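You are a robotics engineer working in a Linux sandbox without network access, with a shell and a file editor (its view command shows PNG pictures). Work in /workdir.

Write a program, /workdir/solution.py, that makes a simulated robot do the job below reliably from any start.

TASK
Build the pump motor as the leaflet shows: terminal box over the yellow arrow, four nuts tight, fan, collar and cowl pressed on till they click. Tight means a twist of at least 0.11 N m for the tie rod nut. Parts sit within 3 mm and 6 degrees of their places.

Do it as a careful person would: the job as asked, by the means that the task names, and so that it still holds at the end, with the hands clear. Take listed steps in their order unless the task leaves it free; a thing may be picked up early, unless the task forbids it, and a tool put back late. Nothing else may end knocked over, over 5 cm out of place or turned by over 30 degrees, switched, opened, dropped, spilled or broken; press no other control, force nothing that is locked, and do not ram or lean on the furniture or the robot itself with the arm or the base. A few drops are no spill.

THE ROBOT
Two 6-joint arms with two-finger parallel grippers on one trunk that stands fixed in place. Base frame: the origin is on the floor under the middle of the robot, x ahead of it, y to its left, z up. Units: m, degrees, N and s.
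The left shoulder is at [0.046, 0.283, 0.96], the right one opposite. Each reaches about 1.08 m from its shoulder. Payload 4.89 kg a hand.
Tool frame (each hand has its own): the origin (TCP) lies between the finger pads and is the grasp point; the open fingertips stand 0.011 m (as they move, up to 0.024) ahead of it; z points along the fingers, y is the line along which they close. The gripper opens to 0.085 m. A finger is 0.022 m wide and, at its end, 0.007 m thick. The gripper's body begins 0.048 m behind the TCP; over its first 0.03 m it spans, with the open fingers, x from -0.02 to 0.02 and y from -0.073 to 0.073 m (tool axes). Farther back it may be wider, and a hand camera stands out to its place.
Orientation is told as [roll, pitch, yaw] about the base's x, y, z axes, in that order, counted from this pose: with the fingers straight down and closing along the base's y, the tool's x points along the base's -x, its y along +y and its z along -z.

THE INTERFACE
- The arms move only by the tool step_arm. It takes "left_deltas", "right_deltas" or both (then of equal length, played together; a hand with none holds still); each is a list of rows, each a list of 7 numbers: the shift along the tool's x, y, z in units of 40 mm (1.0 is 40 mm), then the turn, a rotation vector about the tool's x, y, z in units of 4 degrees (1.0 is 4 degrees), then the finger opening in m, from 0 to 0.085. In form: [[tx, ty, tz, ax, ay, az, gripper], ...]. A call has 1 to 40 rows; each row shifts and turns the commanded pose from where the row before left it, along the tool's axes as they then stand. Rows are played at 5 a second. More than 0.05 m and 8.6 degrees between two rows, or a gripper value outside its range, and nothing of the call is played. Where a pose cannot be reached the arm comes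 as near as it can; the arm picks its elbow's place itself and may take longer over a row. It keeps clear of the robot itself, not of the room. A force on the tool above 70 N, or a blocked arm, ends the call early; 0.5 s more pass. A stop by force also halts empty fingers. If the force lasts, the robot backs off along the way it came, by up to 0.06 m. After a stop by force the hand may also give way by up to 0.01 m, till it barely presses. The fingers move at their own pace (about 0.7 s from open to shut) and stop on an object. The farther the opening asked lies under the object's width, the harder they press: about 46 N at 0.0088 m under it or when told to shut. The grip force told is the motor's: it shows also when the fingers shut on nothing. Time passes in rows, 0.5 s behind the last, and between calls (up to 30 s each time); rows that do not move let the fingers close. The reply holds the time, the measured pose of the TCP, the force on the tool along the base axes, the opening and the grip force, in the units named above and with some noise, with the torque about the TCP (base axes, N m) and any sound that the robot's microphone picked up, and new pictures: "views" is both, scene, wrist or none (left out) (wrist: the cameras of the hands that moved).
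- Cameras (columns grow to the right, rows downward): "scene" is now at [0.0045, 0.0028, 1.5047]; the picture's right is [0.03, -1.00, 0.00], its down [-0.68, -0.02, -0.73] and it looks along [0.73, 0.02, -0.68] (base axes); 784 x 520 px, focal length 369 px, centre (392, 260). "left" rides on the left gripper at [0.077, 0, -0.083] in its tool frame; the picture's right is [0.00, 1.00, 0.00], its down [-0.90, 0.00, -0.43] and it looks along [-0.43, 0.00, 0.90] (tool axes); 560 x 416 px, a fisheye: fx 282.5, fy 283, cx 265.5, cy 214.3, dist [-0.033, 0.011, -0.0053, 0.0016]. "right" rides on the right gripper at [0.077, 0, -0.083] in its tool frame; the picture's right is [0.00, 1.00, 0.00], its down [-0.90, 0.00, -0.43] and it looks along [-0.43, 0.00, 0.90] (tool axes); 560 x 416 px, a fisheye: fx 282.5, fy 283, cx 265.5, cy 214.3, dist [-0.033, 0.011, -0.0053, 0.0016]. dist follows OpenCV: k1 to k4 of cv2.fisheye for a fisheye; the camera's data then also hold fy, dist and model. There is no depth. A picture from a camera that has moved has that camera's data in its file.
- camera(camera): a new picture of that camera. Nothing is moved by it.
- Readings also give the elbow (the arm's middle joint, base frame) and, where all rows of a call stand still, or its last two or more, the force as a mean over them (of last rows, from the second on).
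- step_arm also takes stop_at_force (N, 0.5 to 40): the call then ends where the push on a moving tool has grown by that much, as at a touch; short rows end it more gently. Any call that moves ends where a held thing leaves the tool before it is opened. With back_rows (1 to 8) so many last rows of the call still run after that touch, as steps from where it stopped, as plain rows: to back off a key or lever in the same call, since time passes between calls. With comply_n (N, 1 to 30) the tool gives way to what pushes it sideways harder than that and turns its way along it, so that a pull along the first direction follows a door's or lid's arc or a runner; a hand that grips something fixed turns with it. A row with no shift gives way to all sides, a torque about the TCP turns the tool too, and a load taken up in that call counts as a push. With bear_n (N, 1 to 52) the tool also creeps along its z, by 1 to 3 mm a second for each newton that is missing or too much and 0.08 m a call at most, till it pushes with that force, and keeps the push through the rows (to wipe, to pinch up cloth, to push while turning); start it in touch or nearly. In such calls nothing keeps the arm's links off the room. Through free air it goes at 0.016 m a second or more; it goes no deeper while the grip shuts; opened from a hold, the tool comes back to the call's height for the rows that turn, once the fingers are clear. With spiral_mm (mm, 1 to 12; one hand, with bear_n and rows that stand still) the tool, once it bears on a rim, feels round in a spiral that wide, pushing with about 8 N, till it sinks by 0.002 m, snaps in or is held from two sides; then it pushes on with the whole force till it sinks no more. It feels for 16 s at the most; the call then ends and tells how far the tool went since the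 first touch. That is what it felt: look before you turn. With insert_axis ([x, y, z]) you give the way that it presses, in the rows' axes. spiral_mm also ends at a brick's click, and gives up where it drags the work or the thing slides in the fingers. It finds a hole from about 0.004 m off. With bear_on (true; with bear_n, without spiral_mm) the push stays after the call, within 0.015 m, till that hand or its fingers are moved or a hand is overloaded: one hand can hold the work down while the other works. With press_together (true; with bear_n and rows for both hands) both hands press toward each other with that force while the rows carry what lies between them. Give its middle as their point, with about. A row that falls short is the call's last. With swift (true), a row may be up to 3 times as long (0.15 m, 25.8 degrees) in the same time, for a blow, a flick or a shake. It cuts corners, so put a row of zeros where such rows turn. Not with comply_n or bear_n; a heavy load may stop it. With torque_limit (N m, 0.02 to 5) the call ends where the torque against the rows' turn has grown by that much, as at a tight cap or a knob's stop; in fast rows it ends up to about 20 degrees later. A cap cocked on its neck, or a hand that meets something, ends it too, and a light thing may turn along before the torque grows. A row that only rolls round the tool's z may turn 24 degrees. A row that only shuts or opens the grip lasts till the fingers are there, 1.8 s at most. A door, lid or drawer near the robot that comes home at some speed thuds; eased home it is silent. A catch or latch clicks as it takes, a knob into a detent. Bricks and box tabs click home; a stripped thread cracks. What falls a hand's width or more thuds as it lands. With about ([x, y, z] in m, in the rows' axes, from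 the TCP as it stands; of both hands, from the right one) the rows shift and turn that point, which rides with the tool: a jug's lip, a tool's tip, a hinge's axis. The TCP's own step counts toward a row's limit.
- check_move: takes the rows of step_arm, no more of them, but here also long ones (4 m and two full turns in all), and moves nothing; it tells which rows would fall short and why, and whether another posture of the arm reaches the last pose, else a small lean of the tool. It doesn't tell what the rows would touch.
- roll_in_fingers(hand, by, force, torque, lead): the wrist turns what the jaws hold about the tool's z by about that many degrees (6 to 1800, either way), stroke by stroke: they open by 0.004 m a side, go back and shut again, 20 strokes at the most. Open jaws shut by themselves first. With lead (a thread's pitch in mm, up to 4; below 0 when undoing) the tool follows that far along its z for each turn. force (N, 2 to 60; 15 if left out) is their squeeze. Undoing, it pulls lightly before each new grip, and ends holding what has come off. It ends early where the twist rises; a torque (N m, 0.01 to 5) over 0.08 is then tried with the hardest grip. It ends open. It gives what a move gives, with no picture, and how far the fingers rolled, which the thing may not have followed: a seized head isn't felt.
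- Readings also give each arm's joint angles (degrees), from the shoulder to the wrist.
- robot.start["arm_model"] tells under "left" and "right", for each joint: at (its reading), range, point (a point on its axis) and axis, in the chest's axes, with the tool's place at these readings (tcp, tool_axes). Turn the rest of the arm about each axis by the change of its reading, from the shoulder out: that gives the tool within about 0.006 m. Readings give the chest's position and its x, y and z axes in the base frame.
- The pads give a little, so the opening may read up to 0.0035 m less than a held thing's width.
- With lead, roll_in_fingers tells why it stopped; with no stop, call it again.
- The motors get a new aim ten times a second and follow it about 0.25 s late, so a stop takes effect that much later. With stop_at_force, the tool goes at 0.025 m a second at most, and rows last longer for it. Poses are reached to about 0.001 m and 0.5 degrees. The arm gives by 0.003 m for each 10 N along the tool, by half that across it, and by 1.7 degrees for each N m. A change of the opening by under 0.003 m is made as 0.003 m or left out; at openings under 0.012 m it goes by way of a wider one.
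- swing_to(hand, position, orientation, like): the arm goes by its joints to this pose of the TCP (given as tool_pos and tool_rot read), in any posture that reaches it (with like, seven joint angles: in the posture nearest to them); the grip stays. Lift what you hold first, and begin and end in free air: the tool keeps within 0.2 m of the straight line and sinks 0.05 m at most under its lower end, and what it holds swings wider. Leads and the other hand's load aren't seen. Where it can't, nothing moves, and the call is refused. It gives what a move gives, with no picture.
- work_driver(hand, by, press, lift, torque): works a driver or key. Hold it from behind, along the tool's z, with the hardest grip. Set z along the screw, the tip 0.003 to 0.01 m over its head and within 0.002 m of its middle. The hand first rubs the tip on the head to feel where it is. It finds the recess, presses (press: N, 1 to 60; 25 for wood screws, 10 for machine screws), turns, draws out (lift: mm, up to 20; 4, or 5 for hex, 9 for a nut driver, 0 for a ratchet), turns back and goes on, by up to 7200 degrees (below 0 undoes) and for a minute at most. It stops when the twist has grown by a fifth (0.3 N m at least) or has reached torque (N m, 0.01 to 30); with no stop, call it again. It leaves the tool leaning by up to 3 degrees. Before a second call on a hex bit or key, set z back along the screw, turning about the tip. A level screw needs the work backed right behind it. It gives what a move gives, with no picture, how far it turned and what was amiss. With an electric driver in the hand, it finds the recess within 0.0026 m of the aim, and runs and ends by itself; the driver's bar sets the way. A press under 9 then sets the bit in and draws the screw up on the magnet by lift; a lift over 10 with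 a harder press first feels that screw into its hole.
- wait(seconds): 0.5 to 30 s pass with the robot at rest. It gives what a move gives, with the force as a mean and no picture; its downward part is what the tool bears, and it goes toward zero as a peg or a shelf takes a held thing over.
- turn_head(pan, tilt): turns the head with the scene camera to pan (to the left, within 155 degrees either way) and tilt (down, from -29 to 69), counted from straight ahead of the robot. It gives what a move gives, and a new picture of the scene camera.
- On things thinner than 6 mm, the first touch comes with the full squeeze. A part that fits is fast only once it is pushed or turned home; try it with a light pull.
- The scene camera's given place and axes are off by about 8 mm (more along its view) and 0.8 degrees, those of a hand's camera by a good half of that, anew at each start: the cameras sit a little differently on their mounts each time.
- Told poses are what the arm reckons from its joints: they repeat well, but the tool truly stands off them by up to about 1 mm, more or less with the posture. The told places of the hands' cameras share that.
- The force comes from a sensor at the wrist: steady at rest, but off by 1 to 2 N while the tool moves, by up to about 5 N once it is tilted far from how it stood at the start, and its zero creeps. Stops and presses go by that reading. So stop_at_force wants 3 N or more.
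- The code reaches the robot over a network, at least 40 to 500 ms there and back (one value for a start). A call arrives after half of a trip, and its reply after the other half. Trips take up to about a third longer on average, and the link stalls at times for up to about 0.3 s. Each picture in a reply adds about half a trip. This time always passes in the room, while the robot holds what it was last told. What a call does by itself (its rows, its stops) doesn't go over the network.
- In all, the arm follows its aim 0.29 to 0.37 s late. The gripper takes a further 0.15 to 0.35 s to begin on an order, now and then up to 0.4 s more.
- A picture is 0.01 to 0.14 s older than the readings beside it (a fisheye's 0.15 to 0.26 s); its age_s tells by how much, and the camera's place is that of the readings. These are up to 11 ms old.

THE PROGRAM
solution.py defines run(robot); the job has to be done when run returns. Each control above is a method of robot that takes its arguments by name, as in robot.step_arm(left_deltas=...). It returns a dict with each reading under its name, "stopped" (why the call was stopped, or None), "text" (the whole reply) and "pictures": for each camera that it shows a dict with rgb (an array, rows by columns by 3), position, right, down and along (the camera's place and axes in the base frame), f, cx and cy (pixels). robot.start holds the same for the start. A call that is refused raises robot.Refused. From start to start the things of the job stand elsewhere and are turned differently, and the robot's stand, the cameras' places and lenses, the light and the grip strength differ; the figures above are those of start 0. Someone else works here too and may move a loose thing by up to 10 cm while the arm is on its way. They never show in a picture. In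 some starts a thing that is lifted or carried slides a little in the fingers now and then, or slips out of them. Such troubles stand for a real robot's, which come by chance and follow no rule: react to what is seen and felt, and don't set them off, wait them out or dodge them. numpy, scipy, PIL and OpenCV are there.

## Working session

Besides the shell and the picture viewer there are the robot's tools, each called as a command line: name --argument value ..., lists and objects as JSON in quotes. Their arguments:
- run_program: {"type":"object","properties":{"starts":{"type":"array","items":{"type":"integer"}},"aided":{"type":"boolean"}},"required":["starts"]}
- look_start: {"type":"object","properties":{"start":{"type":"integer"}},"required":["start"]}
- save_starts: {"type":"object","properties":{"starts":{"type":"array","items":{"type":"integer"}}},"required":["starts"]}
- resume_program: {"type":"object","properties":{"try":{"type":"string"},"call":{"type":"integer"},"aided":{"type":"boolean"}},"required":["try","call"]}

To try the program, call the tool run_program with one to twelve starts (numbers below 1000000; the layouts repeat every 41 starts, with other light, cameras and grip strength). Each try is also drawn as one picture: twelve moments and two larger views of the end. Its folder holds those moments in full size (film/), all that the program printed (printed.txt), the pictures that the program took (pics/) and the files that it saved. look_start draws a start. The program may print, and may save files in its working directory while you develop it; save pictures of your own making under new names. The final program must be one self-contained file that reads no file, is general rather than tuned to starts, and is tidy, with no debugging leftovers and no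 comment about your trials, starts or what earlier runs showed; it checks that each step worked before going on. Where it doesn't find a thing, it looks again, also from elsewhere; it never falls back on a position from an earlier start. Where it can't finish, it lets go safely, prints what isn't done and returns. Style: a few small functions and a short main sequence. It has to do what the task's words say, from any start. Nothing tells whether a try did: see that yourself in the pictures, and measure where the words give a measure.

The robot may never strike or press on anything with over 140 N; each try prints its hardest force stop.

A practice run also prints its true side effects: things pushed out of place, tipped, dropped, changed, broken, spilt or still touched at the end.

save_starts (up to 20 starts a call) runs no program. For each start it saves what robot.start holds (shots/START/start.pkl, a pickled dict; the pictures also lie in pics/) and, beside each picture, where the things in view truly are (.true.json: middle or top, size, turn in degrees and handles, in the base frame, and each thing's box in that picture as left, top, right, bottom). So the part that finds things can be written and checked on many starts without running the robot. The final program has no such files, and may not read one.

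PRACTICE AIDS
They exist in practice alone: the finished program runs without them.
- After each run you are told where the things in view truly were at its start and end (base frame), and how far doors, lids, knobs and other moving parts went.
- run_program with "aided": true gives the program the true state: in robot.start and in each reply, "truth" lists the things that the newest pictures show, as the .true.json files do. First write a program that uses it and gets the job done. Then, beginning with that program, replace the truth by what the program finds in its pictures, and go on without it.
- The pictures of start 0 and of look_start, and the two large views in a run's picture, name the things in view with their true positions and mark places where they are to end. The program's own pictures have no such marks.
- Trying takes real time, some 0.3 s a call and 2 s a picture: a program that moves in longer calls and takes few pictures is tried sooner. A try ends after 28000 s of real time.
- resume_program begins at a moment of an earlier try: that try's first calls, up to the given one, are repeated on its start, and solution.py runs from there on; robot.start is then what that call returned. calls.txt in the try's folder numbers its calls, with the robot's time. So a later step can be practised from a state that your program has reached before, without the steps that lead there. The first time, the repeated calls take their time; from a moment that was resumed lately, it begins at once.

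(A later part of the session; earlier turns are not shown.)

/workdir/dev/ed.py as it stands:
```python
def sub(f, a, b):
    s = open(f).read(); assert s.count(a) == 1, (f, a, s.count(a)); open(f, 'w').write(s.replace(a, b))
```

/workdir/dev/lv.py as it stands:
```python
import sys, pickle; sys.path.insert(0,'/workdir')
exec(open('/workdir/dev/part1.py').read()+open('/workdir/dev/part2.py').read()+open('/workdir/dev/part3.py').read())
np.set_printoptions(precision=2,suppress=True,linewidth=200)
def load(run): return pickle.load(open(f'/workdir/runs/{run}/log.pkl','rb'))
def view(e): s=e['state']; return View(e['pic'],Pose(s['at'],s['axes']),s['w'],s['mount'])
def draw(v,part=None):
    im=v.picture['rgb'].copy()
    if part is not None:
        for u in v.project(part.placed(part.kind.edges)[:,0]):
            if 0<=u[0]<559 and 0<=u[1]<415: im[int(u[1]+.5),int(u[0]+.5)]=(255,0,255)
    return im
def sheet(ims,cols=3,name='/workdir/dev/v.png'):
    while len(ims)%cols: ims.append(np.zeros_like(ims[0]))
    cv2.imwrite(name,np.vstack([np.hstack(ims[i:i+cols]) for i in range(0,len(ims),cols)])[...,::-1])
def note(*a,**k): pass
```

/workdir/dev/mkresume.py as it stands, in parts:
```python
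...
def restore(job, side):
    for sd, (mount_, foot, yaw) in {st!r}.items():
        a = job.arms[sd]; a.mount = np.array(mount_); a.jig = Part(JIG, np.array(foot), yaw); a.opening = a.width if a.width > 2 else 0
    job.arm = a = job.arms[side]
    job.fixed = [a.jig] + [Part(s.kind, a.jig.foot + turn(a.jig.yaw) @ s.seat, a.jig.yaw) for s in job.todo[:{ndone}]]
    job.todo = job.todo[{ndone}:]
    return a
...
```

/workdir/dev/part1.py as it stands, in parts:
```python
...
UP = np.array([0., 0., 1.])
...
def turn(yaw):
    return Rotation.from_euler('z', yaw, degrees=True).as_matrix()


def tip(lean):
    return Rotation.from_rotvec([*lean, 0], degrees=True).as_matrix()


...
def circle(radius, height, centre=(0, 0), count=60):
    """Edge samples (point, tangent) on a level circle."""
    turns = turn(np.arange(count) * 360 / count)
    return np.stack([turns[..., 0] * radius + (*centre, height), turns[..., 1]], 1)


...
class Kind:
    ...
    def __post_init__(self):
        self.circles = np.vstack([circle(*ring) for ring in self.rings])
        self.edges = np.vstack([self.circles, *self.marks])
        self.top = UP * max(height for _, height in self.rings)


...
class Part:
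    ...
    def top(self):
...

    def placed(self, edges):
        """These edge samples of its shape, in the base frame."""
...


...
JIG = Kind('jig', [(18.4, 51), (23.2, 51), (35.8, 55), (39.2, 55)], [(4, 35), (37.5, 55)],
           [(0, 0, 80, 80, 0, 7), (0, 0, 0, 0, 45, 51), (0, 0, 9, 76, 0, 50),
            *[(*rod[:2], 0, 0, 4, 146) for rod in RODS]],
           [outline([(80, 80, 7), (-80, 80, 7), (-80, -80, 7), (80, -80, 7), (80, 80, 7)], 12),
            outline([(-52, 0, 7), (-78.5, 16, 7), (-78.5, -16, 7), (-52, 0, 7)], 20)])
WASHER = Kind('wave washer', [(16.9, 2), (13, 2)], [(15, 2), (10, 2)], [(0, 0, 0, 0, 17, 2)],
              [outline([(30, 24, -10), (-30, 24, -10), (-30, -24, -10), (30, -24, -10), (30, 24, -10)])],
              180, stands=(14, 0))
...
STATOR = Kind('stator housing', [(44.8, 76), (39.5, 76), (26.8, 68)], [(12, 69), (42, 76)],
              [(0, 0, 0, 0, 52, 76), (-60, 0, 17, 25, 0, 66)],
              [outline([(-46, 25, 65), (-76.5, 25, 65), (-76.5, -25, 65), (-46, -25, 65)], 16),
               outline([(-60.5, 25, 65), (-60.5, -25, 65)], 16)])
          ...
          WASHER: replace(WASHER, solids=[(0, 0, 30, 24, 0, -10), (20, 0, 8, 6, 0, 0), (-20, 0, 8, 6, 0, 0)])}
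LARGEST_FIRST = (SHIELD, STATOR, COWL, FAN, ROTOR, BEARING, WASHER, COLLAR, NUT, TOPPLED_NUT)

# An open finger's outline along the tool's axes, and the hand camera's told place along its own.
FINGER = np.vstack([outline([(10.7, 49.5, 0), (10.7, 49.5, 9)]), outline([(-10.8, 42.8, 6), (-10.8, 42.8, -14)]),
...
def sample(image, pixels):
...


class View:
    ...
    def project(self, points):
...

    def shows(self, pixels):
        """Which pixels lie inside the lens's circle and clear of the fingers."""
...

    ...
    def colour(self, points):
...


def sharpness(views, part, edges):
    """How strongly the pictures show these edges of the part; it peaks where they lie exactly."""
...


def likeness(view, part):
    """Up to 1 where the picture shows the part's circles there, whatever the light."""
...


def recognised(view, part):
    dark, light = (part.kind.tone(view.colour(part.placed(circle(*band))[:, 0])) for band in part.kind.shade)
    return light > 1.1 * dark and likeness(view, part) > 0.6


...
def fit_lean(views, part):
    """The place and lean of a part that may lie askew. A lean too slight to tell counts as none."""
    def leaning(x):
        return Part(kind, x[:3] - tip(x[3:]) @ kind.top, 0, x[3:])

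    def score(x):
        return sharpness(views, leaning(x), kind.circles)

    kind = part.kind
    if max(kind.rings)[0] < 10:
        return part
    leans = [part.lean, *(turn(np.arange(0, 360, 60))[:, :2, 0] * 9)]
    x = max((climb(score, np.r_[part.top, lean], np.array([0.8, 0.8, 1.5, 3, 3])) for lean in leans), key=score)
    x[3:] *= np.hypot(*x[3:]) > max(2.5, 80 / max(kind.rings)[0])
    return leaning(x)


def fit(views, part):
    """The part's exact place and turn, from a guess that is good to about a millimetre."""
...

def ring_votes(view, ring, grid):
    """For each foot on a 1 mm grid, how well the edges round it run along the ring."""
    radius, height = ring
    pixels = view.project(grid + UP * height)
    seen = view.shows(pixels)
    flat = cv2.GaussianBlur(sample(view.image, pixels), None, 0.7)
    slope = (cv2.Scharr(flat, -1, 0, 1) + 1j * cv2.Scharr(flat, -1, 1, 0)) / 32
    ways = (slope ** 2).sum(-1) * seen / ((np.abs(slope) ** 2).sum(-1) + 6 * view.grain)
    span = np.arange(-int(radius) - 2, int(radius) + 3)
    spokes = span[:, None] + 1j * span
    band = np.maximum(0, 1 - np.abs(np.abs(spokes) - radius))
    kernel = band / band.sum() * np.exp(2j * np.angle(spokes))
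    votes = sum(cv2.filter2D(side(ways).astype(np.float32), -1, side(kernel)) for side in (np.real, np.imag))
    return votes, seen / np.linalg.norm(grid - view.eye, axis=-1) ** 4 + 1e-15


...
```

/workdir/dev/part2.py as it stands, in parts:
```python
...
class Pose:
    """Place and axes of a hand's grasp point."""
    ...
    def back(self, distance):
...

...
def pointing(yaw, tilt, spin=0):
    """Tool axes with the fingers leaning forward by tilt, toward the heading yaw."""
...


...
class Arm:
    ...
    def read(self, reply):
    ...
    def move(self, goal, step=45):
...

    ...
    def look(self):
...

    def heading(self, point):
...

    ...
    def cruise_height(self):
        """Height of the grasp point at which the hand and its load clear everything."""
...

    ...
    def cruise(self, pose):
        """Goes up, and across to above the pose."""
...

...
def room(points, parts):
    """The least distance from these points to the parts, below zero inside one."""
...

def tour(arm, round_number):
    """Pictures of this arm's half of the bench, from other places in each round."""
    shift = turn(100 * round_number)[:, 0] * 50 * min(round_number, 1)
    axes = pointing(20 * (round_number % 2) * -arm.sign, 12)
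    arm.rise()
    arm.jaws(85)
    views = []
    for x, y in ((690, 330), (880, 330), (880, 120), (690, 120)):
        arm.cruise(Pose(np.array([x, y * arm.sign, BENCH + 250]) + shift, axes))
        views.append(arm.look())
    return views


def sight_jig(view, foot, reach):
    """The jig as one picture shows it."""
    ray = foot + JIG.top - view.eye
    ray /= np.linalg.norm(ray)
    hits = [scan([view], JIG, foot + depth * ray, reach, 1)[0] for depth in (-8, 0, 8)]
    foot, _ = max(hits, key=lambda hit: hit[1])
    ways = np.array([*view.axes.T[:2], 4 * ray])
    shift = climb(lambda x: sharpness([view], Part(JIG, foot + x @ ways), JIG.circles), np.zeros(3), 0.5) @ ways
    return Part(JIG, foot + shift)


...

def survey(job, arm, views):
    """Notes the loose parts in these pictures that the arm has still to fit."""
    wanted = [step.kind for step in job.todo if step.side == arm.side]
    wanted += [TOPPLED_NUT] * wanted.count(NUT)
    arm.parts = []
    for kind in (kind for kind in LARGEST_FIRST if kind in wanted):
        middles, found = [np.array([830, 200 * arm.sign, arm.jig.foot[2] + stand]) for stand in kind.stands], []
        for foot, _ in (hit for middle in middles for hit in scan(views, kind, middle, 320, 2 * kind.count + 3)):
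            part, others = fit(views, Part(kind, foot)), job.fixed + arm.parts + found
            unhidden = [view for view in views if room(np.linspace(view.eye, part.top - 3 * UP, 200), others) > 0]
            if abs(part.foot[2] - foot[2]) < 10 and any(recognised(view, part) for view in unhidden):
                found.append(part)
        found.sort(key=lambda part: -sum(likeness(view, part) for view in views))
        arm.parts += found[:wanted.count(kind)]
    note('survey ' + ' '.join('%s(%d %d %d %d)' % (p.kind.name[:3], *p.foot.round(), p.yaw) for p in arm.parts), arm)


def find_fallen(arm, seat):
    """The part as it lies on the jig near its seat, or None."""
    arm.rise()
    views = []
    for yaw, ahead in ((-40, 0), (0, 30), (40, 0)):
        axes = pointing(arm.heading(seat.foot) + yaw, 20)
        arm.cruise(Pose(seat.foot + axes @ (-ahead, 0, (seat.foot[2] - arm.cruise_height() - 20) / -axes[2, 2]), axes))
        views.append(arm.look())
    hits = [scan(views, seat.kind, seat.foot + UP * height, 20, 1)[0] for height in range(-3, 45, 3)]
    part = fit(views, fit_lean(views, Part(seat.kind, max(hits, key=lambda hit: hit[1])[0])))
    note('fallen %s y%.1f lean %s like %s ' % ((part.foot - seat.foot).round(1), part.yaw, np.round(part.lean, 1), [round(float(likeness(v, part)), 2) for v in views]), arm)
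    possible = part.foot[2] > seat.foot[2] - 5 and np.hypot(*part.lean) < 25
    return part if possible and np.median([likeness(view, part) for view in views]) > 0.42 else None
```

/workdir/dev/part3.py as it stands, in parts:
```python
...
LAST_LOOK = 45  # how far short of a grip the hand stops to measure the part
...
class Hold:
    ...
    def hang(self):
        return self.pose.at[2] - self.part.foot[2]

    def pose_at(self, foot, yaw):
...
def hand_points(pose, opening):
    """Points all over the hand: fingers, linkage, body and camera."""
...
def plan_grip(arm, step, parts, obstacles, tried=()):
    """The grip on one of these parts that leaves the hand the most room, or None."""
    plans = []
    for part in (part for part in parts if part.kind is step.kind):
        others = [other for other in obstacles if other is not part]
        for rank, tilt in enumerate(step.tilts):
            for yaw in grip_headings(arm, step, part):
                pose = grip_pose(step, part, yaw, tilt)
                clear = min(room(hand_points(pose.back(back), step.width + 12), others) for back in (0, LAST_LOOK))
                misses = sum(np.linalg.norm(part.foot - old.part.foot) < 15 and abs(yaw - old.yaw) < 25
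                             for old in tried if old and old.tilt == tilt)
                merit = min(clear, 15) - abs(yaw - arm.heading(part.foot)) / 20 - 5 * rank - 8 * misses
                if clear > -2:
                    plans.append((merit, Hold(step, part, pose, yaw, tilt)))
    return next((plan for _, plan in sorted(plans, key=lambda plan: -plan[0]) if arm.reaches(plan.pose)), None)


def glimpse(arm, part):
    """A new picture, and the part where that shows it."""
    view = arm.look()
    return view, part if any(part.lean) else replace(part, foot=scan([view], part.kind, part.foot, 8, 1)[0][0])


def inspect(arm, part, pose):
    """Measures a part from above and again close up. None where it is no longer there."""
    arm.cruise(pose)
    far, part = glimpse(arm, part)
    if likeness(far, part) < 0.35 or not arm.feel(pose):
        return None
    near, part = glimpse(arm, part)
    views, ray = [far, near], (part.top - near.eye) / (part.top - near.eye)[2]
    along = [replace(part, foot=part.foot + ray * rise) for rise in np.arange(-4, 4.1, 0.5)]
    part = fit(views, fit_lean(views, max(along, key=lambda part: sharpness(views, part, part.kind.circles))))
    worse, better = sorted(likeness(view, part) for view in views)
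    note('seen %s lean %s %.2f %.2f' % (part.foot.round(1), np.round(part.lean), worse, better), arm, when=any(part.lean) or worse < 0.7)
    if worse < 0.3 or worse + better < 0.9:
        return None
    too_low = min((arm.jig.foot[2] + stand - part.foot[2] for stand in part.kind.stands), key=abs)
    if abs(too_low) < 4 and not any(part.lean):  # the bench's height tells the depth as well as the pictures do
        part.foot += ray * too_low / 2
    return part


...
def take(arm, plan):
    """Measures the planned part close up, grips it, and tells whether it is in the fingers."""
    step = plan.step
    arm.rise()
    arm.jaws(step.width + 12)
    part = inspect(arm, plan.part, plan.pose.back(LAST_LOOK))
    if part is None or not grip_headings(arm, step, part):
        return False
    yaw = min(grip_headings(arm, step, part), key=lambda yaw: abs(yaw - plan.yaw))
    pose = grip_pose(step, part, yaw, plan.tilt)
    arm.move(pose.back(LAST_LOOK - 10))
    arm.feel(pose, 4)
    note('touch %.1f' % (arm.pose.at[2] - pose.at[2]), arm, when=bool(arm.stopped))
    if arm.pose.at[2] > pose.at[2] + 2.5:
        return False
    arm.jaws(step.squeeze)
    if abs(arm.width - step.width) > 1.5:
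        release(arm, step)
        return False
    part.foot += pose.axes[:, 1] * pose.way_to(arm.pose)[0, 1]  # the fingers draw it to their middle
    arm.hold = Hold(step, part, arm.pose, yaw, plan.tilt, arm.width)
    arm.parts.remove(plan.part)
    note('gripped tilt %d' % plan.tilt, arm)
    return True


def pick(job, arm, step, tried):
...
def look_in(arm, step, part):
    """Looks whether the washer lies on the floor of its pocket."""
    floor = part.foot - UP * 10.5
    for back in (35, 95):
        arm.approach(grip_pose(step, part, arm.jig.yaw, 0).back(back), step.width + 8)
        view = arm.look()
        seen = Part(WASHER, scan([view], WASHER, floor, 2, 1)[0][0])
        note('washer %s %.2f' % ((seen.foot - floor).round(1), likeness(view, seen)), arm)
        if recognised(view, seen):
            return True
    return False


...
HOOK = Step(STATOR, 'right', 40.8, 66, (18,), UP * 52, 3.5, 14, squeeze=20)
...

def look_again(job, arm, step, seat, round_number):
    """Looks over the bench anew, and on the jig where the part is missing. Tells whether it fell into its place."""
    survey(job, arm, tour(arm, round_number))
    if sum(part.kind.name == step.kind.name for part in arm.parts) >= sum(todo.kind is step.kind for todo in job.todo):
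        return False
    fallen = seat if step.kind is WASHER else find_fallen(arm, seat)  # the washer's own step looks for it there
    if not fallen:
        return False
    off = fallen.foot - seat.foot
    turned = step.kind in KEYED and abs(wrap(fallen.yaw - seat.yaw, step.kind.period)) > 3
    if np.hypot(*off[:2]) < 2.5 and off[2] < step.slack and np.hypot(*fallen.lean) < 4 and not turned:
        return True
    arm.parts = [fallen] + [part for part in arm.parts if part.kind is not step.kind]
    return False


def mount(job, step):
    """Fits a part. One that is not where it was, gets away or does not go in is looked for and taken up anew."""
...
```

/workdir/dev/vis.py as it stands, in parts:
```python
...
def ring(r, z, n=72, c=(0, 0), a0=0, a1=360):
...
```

View /workdir/dev/v.png

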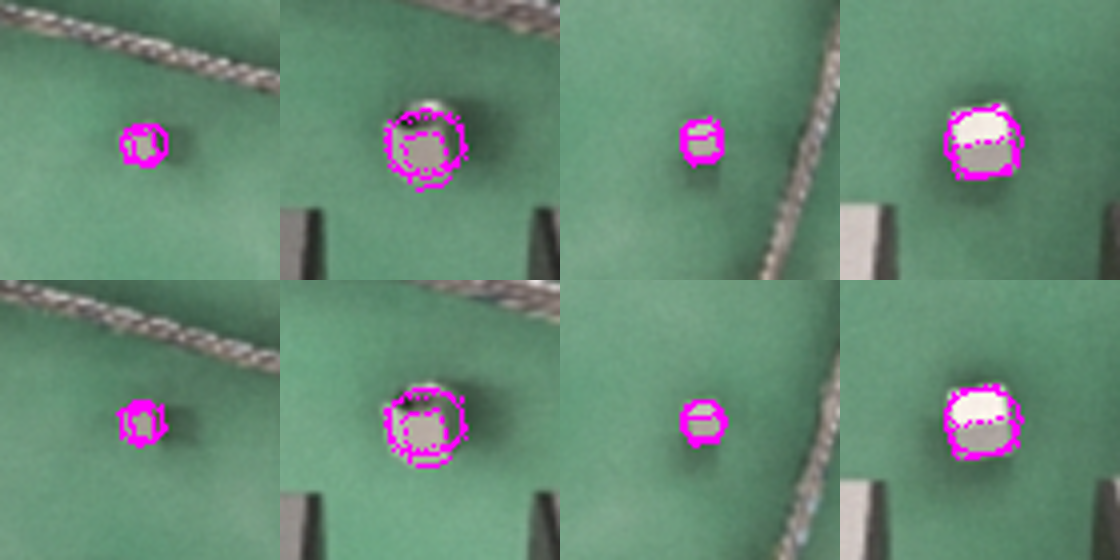

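```bash
cd /workdir/dev; python - <<'E'
from ed import sub
f='part1.py'
s=open(f).read()
a=s.index('def ring_votes(')
s=s[:a]+'''def ring_votes(view, radius, grid):
    """For each point of a flat 1 mm grid, how well the edges round it run along a ring."""
    pixels = view.project(grid)
    seen = view.shows(pixels)
    flat = cv2.GaussianBlur(sample(view.image, pixels), None, 0.7)
    slope = (cv2.Scharr(flat, -1, 0, 1) + 1j * cv2.Scharr(flat, -1, 1, 0)) / 32
    ways = (slope ** 2).sum(-1) * seen / ((np.abs(slope) ** 2).sum(-1) + 6 * view.grain)
    span = np.arange(-int(radius) - 2, int(radius) + 3)
    spokes = span[:, None] + 1j * span
    band = np.maximum(0, 1 - np.abs(np.abs(spokes) - radius))
    kernel = band / band.sum() * np.exp(2j * np.angle(spokes))
    votes = sum(cv2.filter2D(side(ways).astype(np.float32), -1, side(kernel)) for side in (np.real, np.imag))
    return votes, seen / np.linalg.norm(grid - view.eye, axis=-1) ** 4 + 1e-15


def scan(views, middle, reach, number):
    """The likeliest places of a part in a square round this one, the best first, with their votes."""
    margin, axes = int(max(middle.kind.rings)[0]) + 5, tip(middle.lean)
    span, inner = np.arange(-reach - margin, reach + margin + 1.), (slice(margin, -margin),) * 2
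    feet = middle.foot + np.stack(np.meshgrid(span, span, [0], indexing='ij'), -1)[:, :, 0] @ axes.T
    votes, weights = zip(*[ring_votes(view, radius, feet + height * axes[:, 2])
                           for view in views for radius, height in middle.kind.rings])
    total = np.average(votes, 0, weights)[inner]
    peaks = total == ndimage.maximum_filter(total, 11)
    hits = sorted(zip(feet[inner][peaks], total[peaks]), key=lambda hit: -hit[1])
    return [(replace(middle, foot=foot), vote) for foot, vote in hits[:number]]


def find_askew(views, kind, top, reach):
    """The best match for a part that may lean any way, with its top within reach of this point."""
    middles = [Part(kind, top + tip(lean) @ (UP * rise - kind.top), 0, lean)
               for lean in LEANS for rise in range(-reach, reach + 1, 5)]
    hits = sorted((scan(views, middle, reach, 1)[0] for middle in middles), key=lambda hit: -hit[1])
    parts = [fit_lean(views, part) for part, _ in hits[:4]]
    return fit(views, max(parts, key=lambda part: sharpness(views, part, kind.circles)))
'''
open(f,'w').write(s)
sub(f,"""# An open finger's""","""LEANS = [np.zeros(2)] + [turn(way)[:2, 0] * size for size in (12, 24, 36) for way in range(0, 360, 720 // size)]

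# An open finger's""")
sub(f,"TOPPLED_NUT)\n\nLEANS","TOPPLED_NUT)\nLEANS")
sub(f,"""    leans = [part.lean, *(turn(np.arange(0, 360, 60))[:, :2, 0] * 9)]
""","""    leans = [part.lean + 0.75 * lean for lean in LEANS[:7]]
""")
sub(f,"""def recognised(view, part):
    dark, light = (part.kind.tone(view.colour(part.placed(circle(*band))[:, 0])) for band in part.kind.shade)
    return light > 1.1 * dark and likeness(view, part) > 0.6
""","""def shaded(view, part):
    \"\"\"Whether the picture is dark and light where the part is.\"\"\"
    dark, light = (part.kind.tone(view.colour(part.placed(circle(*band))[:, 0])) for band in part.kind.shade)
    return light > 1.1 * dark


def recognised(view, part):
    return shaded(view, part) and likeness(view, part) > 0.6
""")
f='part2.py'
sub(f,"""    hits = [scan([view], JIG, foot + depth * ray, reach, 1)[0] for depth in (-8, 0, 8)]
    foot, _ = max(hits, key=lambda hit: hit[1])
""","""    hits = [scan([view], Part(JIG, foot + depth * ray), reach, 1)[0] for depth in (-8, 0, 8)]
    foot = max(hits, key=lambda hit: hit[1])[0].foot
""")
sub(f,"""        middles, found = [np.array([830, 200 * arm.sign, arm.jig.foot[2] + stand]) for stand in kind.stands], []
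        for foot, _ in (hit for middle in middles for hit in scan(views, kind, middle, 320, 2 * kind.count + 3)):
            part, others = fit(views, Part(kind, foot)), job.fixed + arm.parts + found
""","""        found = []
        for guess in guesses(arm, views, kind):
            part, others = fit(views, guess), job.fixed + arm.parts + found
""")
sub(f,"abs(part.foot[2] - foot[2]) < 10","abs(part.foot[2] - guess.foot[2]) < 10")
sub(f,"""def survey(job, arm, views):""","""def guesses(arm, views, kind):
    \"\"\"The likeliest places of such a part on the arm's half of the bench.\"\"\"
    middles = [Part(kind, np.array([830, 200 * arm.sign, arm.jig.foot[2] + stand])) for stand in kind.stands]
    return [part for middle in middles for part, _ in scan(views, middle, 320, 2 * kind.count + 3)]


def survey(job, arm, views):""")
sub(f,"""    hits = [scan(views, seat.kind, seat.foot + UP * height, 20, 1)[0] for height in range(-3, 45, 3)]
    part = fit(views, fit_lean(views, Part(seat.kind, max(hits, key=lambda hit: hit[1])[0])))
""","""    part = find_askew(views, seat.kind, seat.top + UP * 40, 55)
""")
f='part3.py'
sub(f,"""    return view, part if any(part.lean) else replace(part, foot=scan([view], part.kind, part.foot, 8, 1)[0][0])
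""","""    return view, max(scan([view], part, 8, 3), key=lambda hit: hit[1] + 0.3 * shaded(view, hit[0]))[0]
""")
sub(f,"""        seen = Part(WASHER, scan([view], WASHER, floor, 2, 1)[0][0])
""","""        seen, _ = scan([view], Part(WASHER, floor), 2, 1)[0]
""")
E
grep -n "scan(" part*.py
cat > t11.py <<'E'
from lv import *
import time
L=load('054_start29')
es=[e for e in L if 'find_fallen' in e['where']][:3]
vs=[view(e) for e in es]; jig=Part(JIG,*es[0]['state']['jig'])
seat=Part(STATOR,jig.foot+HOOK.seat)
t=time.time(); p=find_askew(vs,STATOR,seat.top+UP*40,55); print(time.time()-t,p.foot,p.top-seat.top,p.yaw,p.lean,[likeness(v,p) for v in vs],[shaded(v,p) for v in vs])
print([o for o in es[0]['truth'] if 'stator' in o['name']])
sheet([draw(v,p) for v in vs])
E
python t11.py
```

```text
part1.py:250:def scan(views, middle, reach, number):
part1.py:267:    hits = sorted((scan(views, middle, reach, 1)[0] for middle in middles), key=lambda hit: -hit[1])
part2.py:186:    hits = [scan([view], Part(JIG, foot + depth * ray), reach, 1)[0] for depth in (-8, 0, 8)]
part2.py:252:    return [part for middle in middles for part, _ in scan(views, middle, 320, 2 * kind.count + 3)]
part3.py:93:    return view, max(scan([view], part, 8, 3), key=lambda hit: hit[1] + 0.3 * shaded(view, hit[0]))[0]
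part3.py:274:        seen, _ = scan([view], Part(WASHER, floor), 2, 1)[0]
102.47493195533752 [837.16  58.4  873.16] [-28.83 -17.03  69.19] 33.883934735703036 [ 28.36 -12.78] [np.float64(0.7562399745754015), np.float64(0.8225606332689768), np.float64(0.8410699446338161)] [np.True_, np.True_, np.True_]
[{'name': 'upright stator housing', 'centre': [0.819, 0.034, 0.901], 'size': [0.104, 0.128, 0.076], 'yaw': -52.0, 'tilt': 30, 'foot_top_z': [0.827, 0.975]}]
```

View /workdir/dev/v.png

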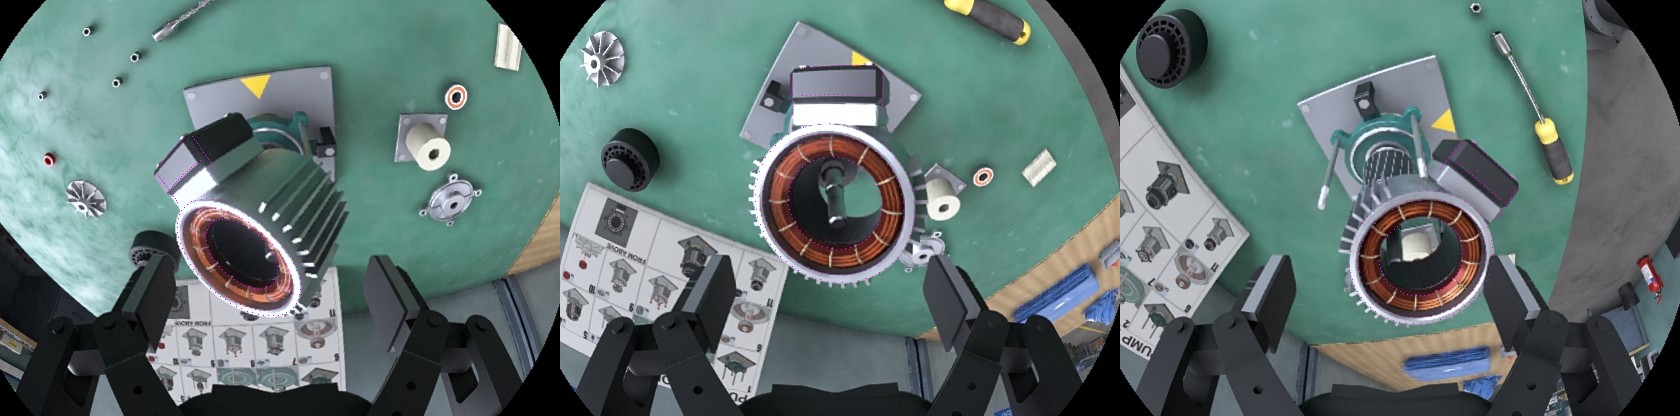

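```bash
cd /workdir/dev; python - <<'E'
from ed import sub
f='part1.py'
sub(f,"""        self.top = UP * max(height for _, height in self.rings)
""","""        self.radius, self.top = max(self.rings)[0], UP * max(height for _, height in self.rings)
""")
sub(f,"    if max(kind.rings)[0] < 10:\n","    if kind.radius < 10:\n")
sub(f,"max(2.5, 80 / max(kind.rings)[0])","max(2.5, 80 / kind.radius)")
sub(f,"int(max(middle.kind.rings)[0]) + 5","int(middle.kind.radius) + 5")
sub(f,"""    middles = [Part(kind, top + tip(lean) @ (UP * rise - kind.top), 0, lean)
               for lean in LEANS for rise in range(-reach, reach + 1, 5)]
""","""    middles = [Part(kind, top + tip(lean) @ (UP * rise - kind.top), 0, lean)
               for lean in (LEANS if kind.radius > 10 else LEANS[:1]) for rise in range(-reach, reach + 1, 5)]
""")
f='part2.py'
s=open(f).read()
a=s.index('def find_fallen(')
s=s[:a]+'''def find_propped(job, arm, views, kind):
    """Such a part where it lies on the bench propped on something, or None."""
    for guess in guesses(arm, views, kind):
        if room(np.array([guess.top]), arm.parts) > 0:
            part = find_askew(views, kind, guess.top + UP * 8, 15)
            note('propped? %s lean %s like %s ' % (part.foot.round(1), np.round(part.lean, 1), [round(float(likeness(v, part)), 2) for v in views]), arm)
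            if sum(recognised(view, part) for view in unhidden(views, part, job.fixed + arm.parts)) > 1:
                return part
    return None


def find_on_jig(arm, seat):
    """The part as it lies on the jig, in its seat or caught above it, or None."""
    views, height = [], arm.cruise_height() + 20 + 0.7 * seat.kind.top[2]
    for yaw, ahead in ((-40, 0), (0, 30), (40, 0)):
        axes = pointing(arm.heading(seat.foot) + yaw, 20)
        arm.cruise(Pose(seat.foot + axes @ (-ahead, 0, (seat.foot[2] - height) / -axes[2, 2]), axes))
        views.append(arm.look())
    reach = 20 + int(0.7 * seat.kind.radius)
    part = find_askew(views, seat.kind, seat.top + UP * (reach - 5), reach)
    note('fallen %s y%.1f lean %s like %s ' % ((part.foot - seat.foot).round(1), part.yaw, np.round(part.lean, 1), [round(float(likeness(v, part)), 2) for v in views]), arm)
    possible = part.foot[2] > seat.foot[2] - 5
    return part if possible and np.median([likeness(view, part) for view in views]) > 0.42 else None
'''
open(f,'w').write(s)
sub(f,"""            part, others = fit(views, guess), job.fixed + arm.parts + found
            unhidden = [view for view in views if room(np.linspace(view.eye, part.top - 3 * UP, 200), others) > 0]
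            if abs(part.foot[2] - guess.foot[2]) < 10 and any(recognised(view, part) for view in unhidden):
""","""            part = fit(views, guess)
            free = unhidden(views, part, job.fixed + arm.parts + found)
            if abs(part.foot[2] - guess.foot[2]) < 10 and any(recognised(view, part) for view in free):
""")
sub(f,"""def tour(arm, round_number):""","""def unhidden(views, part, others):
    \"\"\"The views whose line of sight to the part none of the others blocks.\"\"\"
    return [view for view in views if room(np.linspace(view.eye, part.top - 3 * UP, 200), others) > 0]


def tour(arm, round_number):""")
f='part3.py'
sub(f,"""        return self.pose.at[2] - self.part.foot[2]
""","""        return (self.pose.at - self.part.foot) @ tip(self.part.lean)[:, 2]
""")
sub(f,"""                clear = min(room(hand_points(pose.back(back), step.width + 12), others) for back in (0, LAST_LOOK))
""","""                hand = np.vstack([hand_points(pose.back(back), step.width + 12) for back in (0, LAST_LOOK)])
                clear = room(hand, others)
""")
sub(f,"                if clear > -2:\n","                if clear > -2 and hand[:, 2].min() > arm.jig.foot[2] - 5:\n")
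sub(f,"    arm.cruise(pose)\n    far, part","    arm.cruise(pose + UP * 50)\n    far, part")
sub(f,"""    note('gripped tilt %d' % plan.tilt, arm)
""","""    note('gripped tilt %d' % plan.tilt, arm)
    if np.hypot(*part.lean) > 8:  # draws it off whatever it is caught on
        arm.move(arm.aim + tip(part.lean)[:, 2] * (20 + part.kind.top[2] * 0.7), 6)
""")
s=open(f).read()
a=s.index('def look_again('); b=s.index('    if not fallen:')
s=s[:a]+'''def look_again(job, arm, step, seat, round_number):
    """Looks over the bench anew, and on the jig where the part is missing. Tells whether it fell into its place."""
    views = tour(arm, round_number)
    survey(job, arm, views)
    if sum(part.kind.name == step.kind.name for part in arm.parts) >= sum(todo.kind is step.kind for todo in job.todo):
        return False
    fallen = find_propped(job, arm, views, step.kind)
    fallen = fallen or (seat if step.kind is WASHER else find_on_jig(arm, seat))  # the washer's own step looks there
'''+s[b:]
open(f,'w').write(s)
sub(f,"if np.hypot(*off[:2]) < 2.5 and off[2] < step.slack","if np.hypot(*off[:2]) < 2.5 and off[2] < step.slack")
E
sed -n '/^def look_again/,/^def mount/p' part3.py
cat > body.py <<'E'
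def build(job):
    a = restore(job, 'right')
    a.parts = []
    mount(job, HOOK)
    a.rise(); a.look(); note('end', a)
E
python mkresume.py 054_start29 193 3 body.py; cd ..; python -c "import solution"
```

```text
def look_again(job, arm, step, seat, round_number):
    """Looks over the bench anew, and on the jig where the part is missing. Tells whether it fell into its place."""
    views = tour(arm, round_number)
    survey(job, arm, views)
    if sum(part.kind.name == step.kind.name for part in arm.parts) >= sum(todo.kind is step.kind for todo in job.todo):
        return False
    fallen = find_propped(job, arm, views, step.kind)
    fallen = fallen or (seat if step.kind is WASHER else find_on_jig(arm, seat))  # the washer's own step looks there
    if not fallen:
        return False
    off = fallen.foot - seat.foot
    turned = step.kind in KEYED and abs(wrap(fallen.yaw - seat.yaw, step.kind.period)) > 3
    if np.hypot(*off[:2]) < 2.5 and off[2] < step.slack and np.hypot(*fallen.lean) < 4 and not turned:
        return True
    arm.parts = [fallen] + [part for part in arm.parts if part.kind is not step.kind]
    return False


def mount(job, step):
```

resume_program --try "054_start29" --call 193 --aided true

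```text
start 29: the program ran to its end; ended at 753 s after 127 calls; force stops 0; side effects: none; picture: runs/055_start29/film.png
truly, at the start (base frame, m): wave washer middle [0.73, 0.37, 0.755], turned -90.0 degrees; orange-sealed bearing middle [0.807, 0.28, 0.745], turned -107.0 degrees; orange-sealed bearing middle [0.7, 0.233, 0.745], turned -53.0 degrees; motor rotor middle [0.87, 0.24, 0.825], turned -90.0 degrees; upright stator housing middle [0.842, -0.112, 0.778], turned -105.0 degrees; rear end shield middle [0.989, 0.323, 0.749], turned -119.0 degrees; tie rod nut middle [0.738, -0.114, 0.745], turned -64.0 degrees; tie rod nut middle [0.664, -0.128, 0.745], turned -48.0 degrees; tie rod nut middle [0.717, -0.081, 0.745], turned -75.0 degrees; tie rod nut middle [0.711, -0.236, 0.745], turned -36.0 degrees; cooling fan middle [0.896, -0.265, 0.751], turned -103.0 degrees; fan collar middle [0.806, -0.289, 0.744], turned -127.0 degrees; fan cowl middle [1.032, -0.187, 0.765], turned -83.0 degrees; nut driver middle [0.664, 0.057, 0.755], turned -70.0 degrees
truly, at the end (base frame, m): wave washer middle [0.85, 0.04, 0.783], turned -85.0 degrees; orange-sealed bearing middle [0.807, 0.28, 0.745], turned -107.0 degrees; orange-sealed bearing middle [0.85, 0.04, 0.789], turned -96.0 degrees; motor rotor middle [0.849, 0.04, 0.838], turned -83.0 degrees; upright stator housing middle [0.838, 0.04, 0.83], turned -90.0 degrees; rear end shield middle [0.989, 0.323, 0.749], turned -119.0 degrees; tie rod nut middle [0.738, -0.114, 0.745], turned -64.0 degrees; tie rod nut middle [0.664, -0.128, 0.745], turned -48.0 degrees; tie rod nut middle [0.717, -0.081, 0.745], turned -75.0 degrees; tie rod nut middle [0.711, -0.236, 0.745],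 turned -36.0 degrees; cooling fan middle [0.896, -0.265, 0.751], turned -103.0 degrees; fan collar middle [0.806, -0.289, 0.744], turned -127.0 degrees; fan cowl middle [1.032, -0.187, 0.765], turned -83.0 degrees; nut driver middle [0.664, 0.057, 0.755], turned -70.0 degrees
Looking again: the stator housing slipped out.
Looking again: the stator housing slipped out.
Done: the motor is built.
```

```bash
cd /workdir; cut -c1-170 runs/055_start29/notes.txt
```

```text
0 0 miss None   w20.0 F(-1 1 -1)
13 384 survey cow(1032 -187 739 0) fan(897 -265 740 0) col(807 -290 740 0) nut(665 -128 740 10) nut(711 -236 740 22) nut(717 -81 740 -16) nut(738 -114 740 -1)   w85.2 F(-
13 384 propped? [818.8  76.9 763.1] lean [33.4 24.9] like [0.4, 0.0, 0.46, 0.0]    w85.2 F(-0 2 -0)
13 384 propped? [1037.9 -190.5  701. ] lean [-2.5 -4.1] like [0.45, 0.54, 0.55, 0.51]    w85.2 F(-0 2 -0)
13 384 propped? [1004.5 -175.3  723.4] lean [4.9 3.2] like [0.34, 0.28, 0.44, 0.49]    w85.2 F(-0 2 -0)
13 384 propped? [ 637.2 -499.   782.9] lean [-22.4 -65.6] like [0.32, 0.0, 0.0, 0.0]    w85.2 F(-0 2 -0)
13 384 propped? [682.3  14.5 735.8] lean [ 1.6 11.5] like [0.11, 0.0, 0.0, 0.28]    w85.2 F(-0 2 -0)
22 426 fallen [-12.3  17.6  80. ] y34.2 lean [ 27.3 -12.9] like [0.82, 0.81, 0.84]    w85.2 F(0 1 -0)
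30 467 seen [837.1  57.8 873.2] lean [ 28. -13.] 0.84 0.84   w53.2 F(-0 2 -1)
33 473 gripped tilt 18 stator true (829 41 827) d (-8.5 -17.1 -46.8) y-53 t31  w40.8 F(-3 -1 2)
37 485   STOP stopped in row 8 (right hand): the held thing left the tool; the commanded pose is now the measured one
37 485   MOVED stator (7.0 45.5 130.9) t0 at (783 33 1017) ['insert', 'carry', 'cruise', 'move', 'glide']
37 485 SLIP stator true (849 40 792) d (-0.0 0.1 -143.9) y-81 t0  w20.0 F(-2 2 -1)
50 506 survey cow(1032 -187 739 0) fan(897 -265 740 0) col(807 -289 739 0) nut(738 -114 740 -2) nut(717 -81 740 -16) nut(665 -128 740 13) nut(711 -236 739 25)   w84.8 F(-
50 506 propped? [843.7  47.4 770.2] lean [-7.9 12.9] like [0.0, 0.08, 0.51, 0.26]    w84.8 F(-1 1 -1)
50 506 propped? [868.9  86.3 762.2] lean [19.2 -5.1] like [0.0, -0.03, 0.6, 0.27]    w84.8 F(-1 1 -1)
50 506 propped? [863.7  69.  772.3] lean [11.2 -6.1] like [0.0, -0.1, 0.68, 0.31]    w84.8 F(-1 1 -1)
50 506 propped? [863.9  71.4 770.9] lean [12.6 -5.9] like [0.0, -0.05, 0.68, 0.31]    w84.8 F(-1 1 -1)
50 506 propped? [1035.6 -167.7  730.7] lean [ 20.2 -12.5] like [0.26, 0.51, 0.31, 0.0]    w84.8 F(-1 1 -1)
59 548 fallen [ 0.8  0.1 -1.9] y8.8 lean [ 0. -0.] like [0.77, 0.79, 0.72]    w84.8 F(0 1 -1)
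70 595 gripped tilt 18 stator true (849 40 792) d (-1.9 0.3 0.5) y-81 t0  w40.8 F(-2 1 3)
72 599   STOP stopped in row 7 (right hand): the held thing left the tool; the commanded pose is now the measured one
72 599   MOVED stator (-4.4 39.3 124.3) t0 at (787 30 1005) ['carry', 'cruise', 'rise', 'move', 'glide']
72 599 SLIP stator true (849 40 792) d (-1.0 0.2 -129.3) y-100 t0  w20.0 F(-1 2 -1)
85 618 survey cow(1031 -187 739 0) fan(896 -265 740 0) col(807 -290 740 0) nut(711 -236 740 24) nut(738 -114 740 -4) nut(717 -81 740 -16) nut(664 -128 740 9)   w85.2 F(-0
85 618 propped? [868.3  67.2 761.7] lean [ 2.4 -4.2] like [0.0, 0.0, 0.67, 0.0]    w85.2 F(-0 1 -0)
85 618 propped? [869.5  84.7 757.7] lean [11.5 -0.2] like [0.0, 0.0, 0.66, 0.0]    w85.2 F(-0 1 -0)
85 618 propped? [ 992.1 -175.   727. ] lean [4.2 5.6] like [0.0, 0.0, 0.37, 0.45]    w85.2 F(-0 1 -0)
85 618 propped? [ 977.3 -181.4  739. ] lean [ 5.3 13.4] like [0.0, 0.0, 0.25, 0.27]    w85.2 F(-0 1 -0)
85 618 propped? [1189.8 -161.3  747.1] lean [ 36.3 -43.2] like [0.49, 0.55, 0.37, 0.47]    w85.2 F(-0 1 -0)
94 660 fallen [-0.1  0.1 -2. ] y-10.5 lean [ 0. -0.] like [0.77, 0.79, 0.74]    w85.2 F(0 1 -0)
105 707 gripped tilt 18 stator true (849 40 792) d (-1.4 0.5 0.7) y-100 t0  w40.8 F(-2 1 4)
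110 721 lowered stator true (848 39 842) d (-1.2 -0.4 -1.6) y-90 t1 togo (-0.3 -0.5 50.5) w40.4 F(-1 1 -14)
113 727 lowered stator true (850 40 840) d (-0.7 -0.1 -0.8) y-90 t1 togo (1.2 0.2 47.7) w40.4 F(-2 1 -13)
117 736 lowered stator true (848 40 792) d (-0.0 0.2 -0.8) y-90 t1 togo (-1.2 0.3 -0.1) w40.4 F(-1 1 -13)
120 740 pushed False stator true (848 40 791) d (-1.3 0.4 -1.3) y-90 t2 togo (-0.8 0.3 -1.4) w40.4 F(-2 1 5)
126 749 end   w48.8 F(-2 1 -1)
```

```bash
cd /workdir; ls; ls dev; wc -l dev/part*.py; cat dev/final.sh; cat dev/build.sh; cat dev/mkresume.py
```

```text
dev
pics
runs
shots
solution.py
start0
__pycache__
a.txt
b.txt
b1.py
b_washer.py
ba.py
base0.py
base1.py
base2.py
body.py
build.sh
cal0.pkl
cal_jig.pkl
cal_sift.pkl
calib.py
cam.py
cases.pkl
cases.py
crops.py
data.py
det.py
drift_model.py
ed.py
exp_a.py
exp_drift.py
final.sh
fing.py
fing2.py
geo.py
inhand.py
inject.py
kin.py
lv.py
mkresume.py
mont.py
padcal.py
padcal2.py
padfit.py
part1.py
part2.py
part3.py
plantest.py
quick.py
show.sh
t.py
t1.py
t10.py
t11.py
t2.py
t3.py
t4.py
t5.py
t6.py
t7.py
t8.py
t9.py
v.png
v1
v2
v3
v4
vis.py
wrap.py
zfix.py
  269 dev/part1.py
  299 dev/part2.py
  491 dev/part3.py
 1059 total
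cd /workdir; cat dev/part1.py dev/part2.py dev/part3.py | grep -v '^ *note(' > solution.py; python -c "import solution"; awk 'length > 120 {print FILENAME": "FNR": "length}' solution.py; wc -l solution.py; grep -n "note\b\|note(" solution.py
cd /workdir; cat dev/part1.py dev/part2.py dev/part3.py dev/wrap.py > solution.py; python -c "import solution"
"""python mkresume.py RUN CALL NDONE BODYFILE : dev solution that takes the arms' state from a log"""
import sys, pickle, subprocess, numpy as np
run, call, ndone, body = sys.argv[1], int(sys.argv[2]), int(sys.argv[3]), open(sys.argv[4]).read()
L = pickle.load(open(f'/workdir/runs/{run}/log.pkl', 'rb'))
st = {}
for e in L:
    if e['n'] <= call and e['state']['jig']: st[e['side']] = (e['state']['mount'].tolist(), e['state']['jig'][0].tolist(), float(e['state']['jig'][1]))
subprocess.run('sh /workdir/dev/build.sh', shell=True)
open('/workdir/solution.py', 'a').write(f'''
def restore(job, side):
    for sd, (mount_, foot, yaw) in {st!r}.items():
        a = job.arms[sd]; a.mount = np.array(mount_); a.jig = Part(JIG, np.array(foot), yaw); a.opening = a.width if a.width > 2 else 0
    job.arm = a = job.arms[side]
    job.fixed = [a.jig] + [Part(s.kind, a.jig.foot + turn(a.jig.yaw) @ s.seat, a.jig.yaw) for s in job.todo[:{ndone}]]
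    job.todo = job.todo[{ndone}:]
    return a
''' + body)
```

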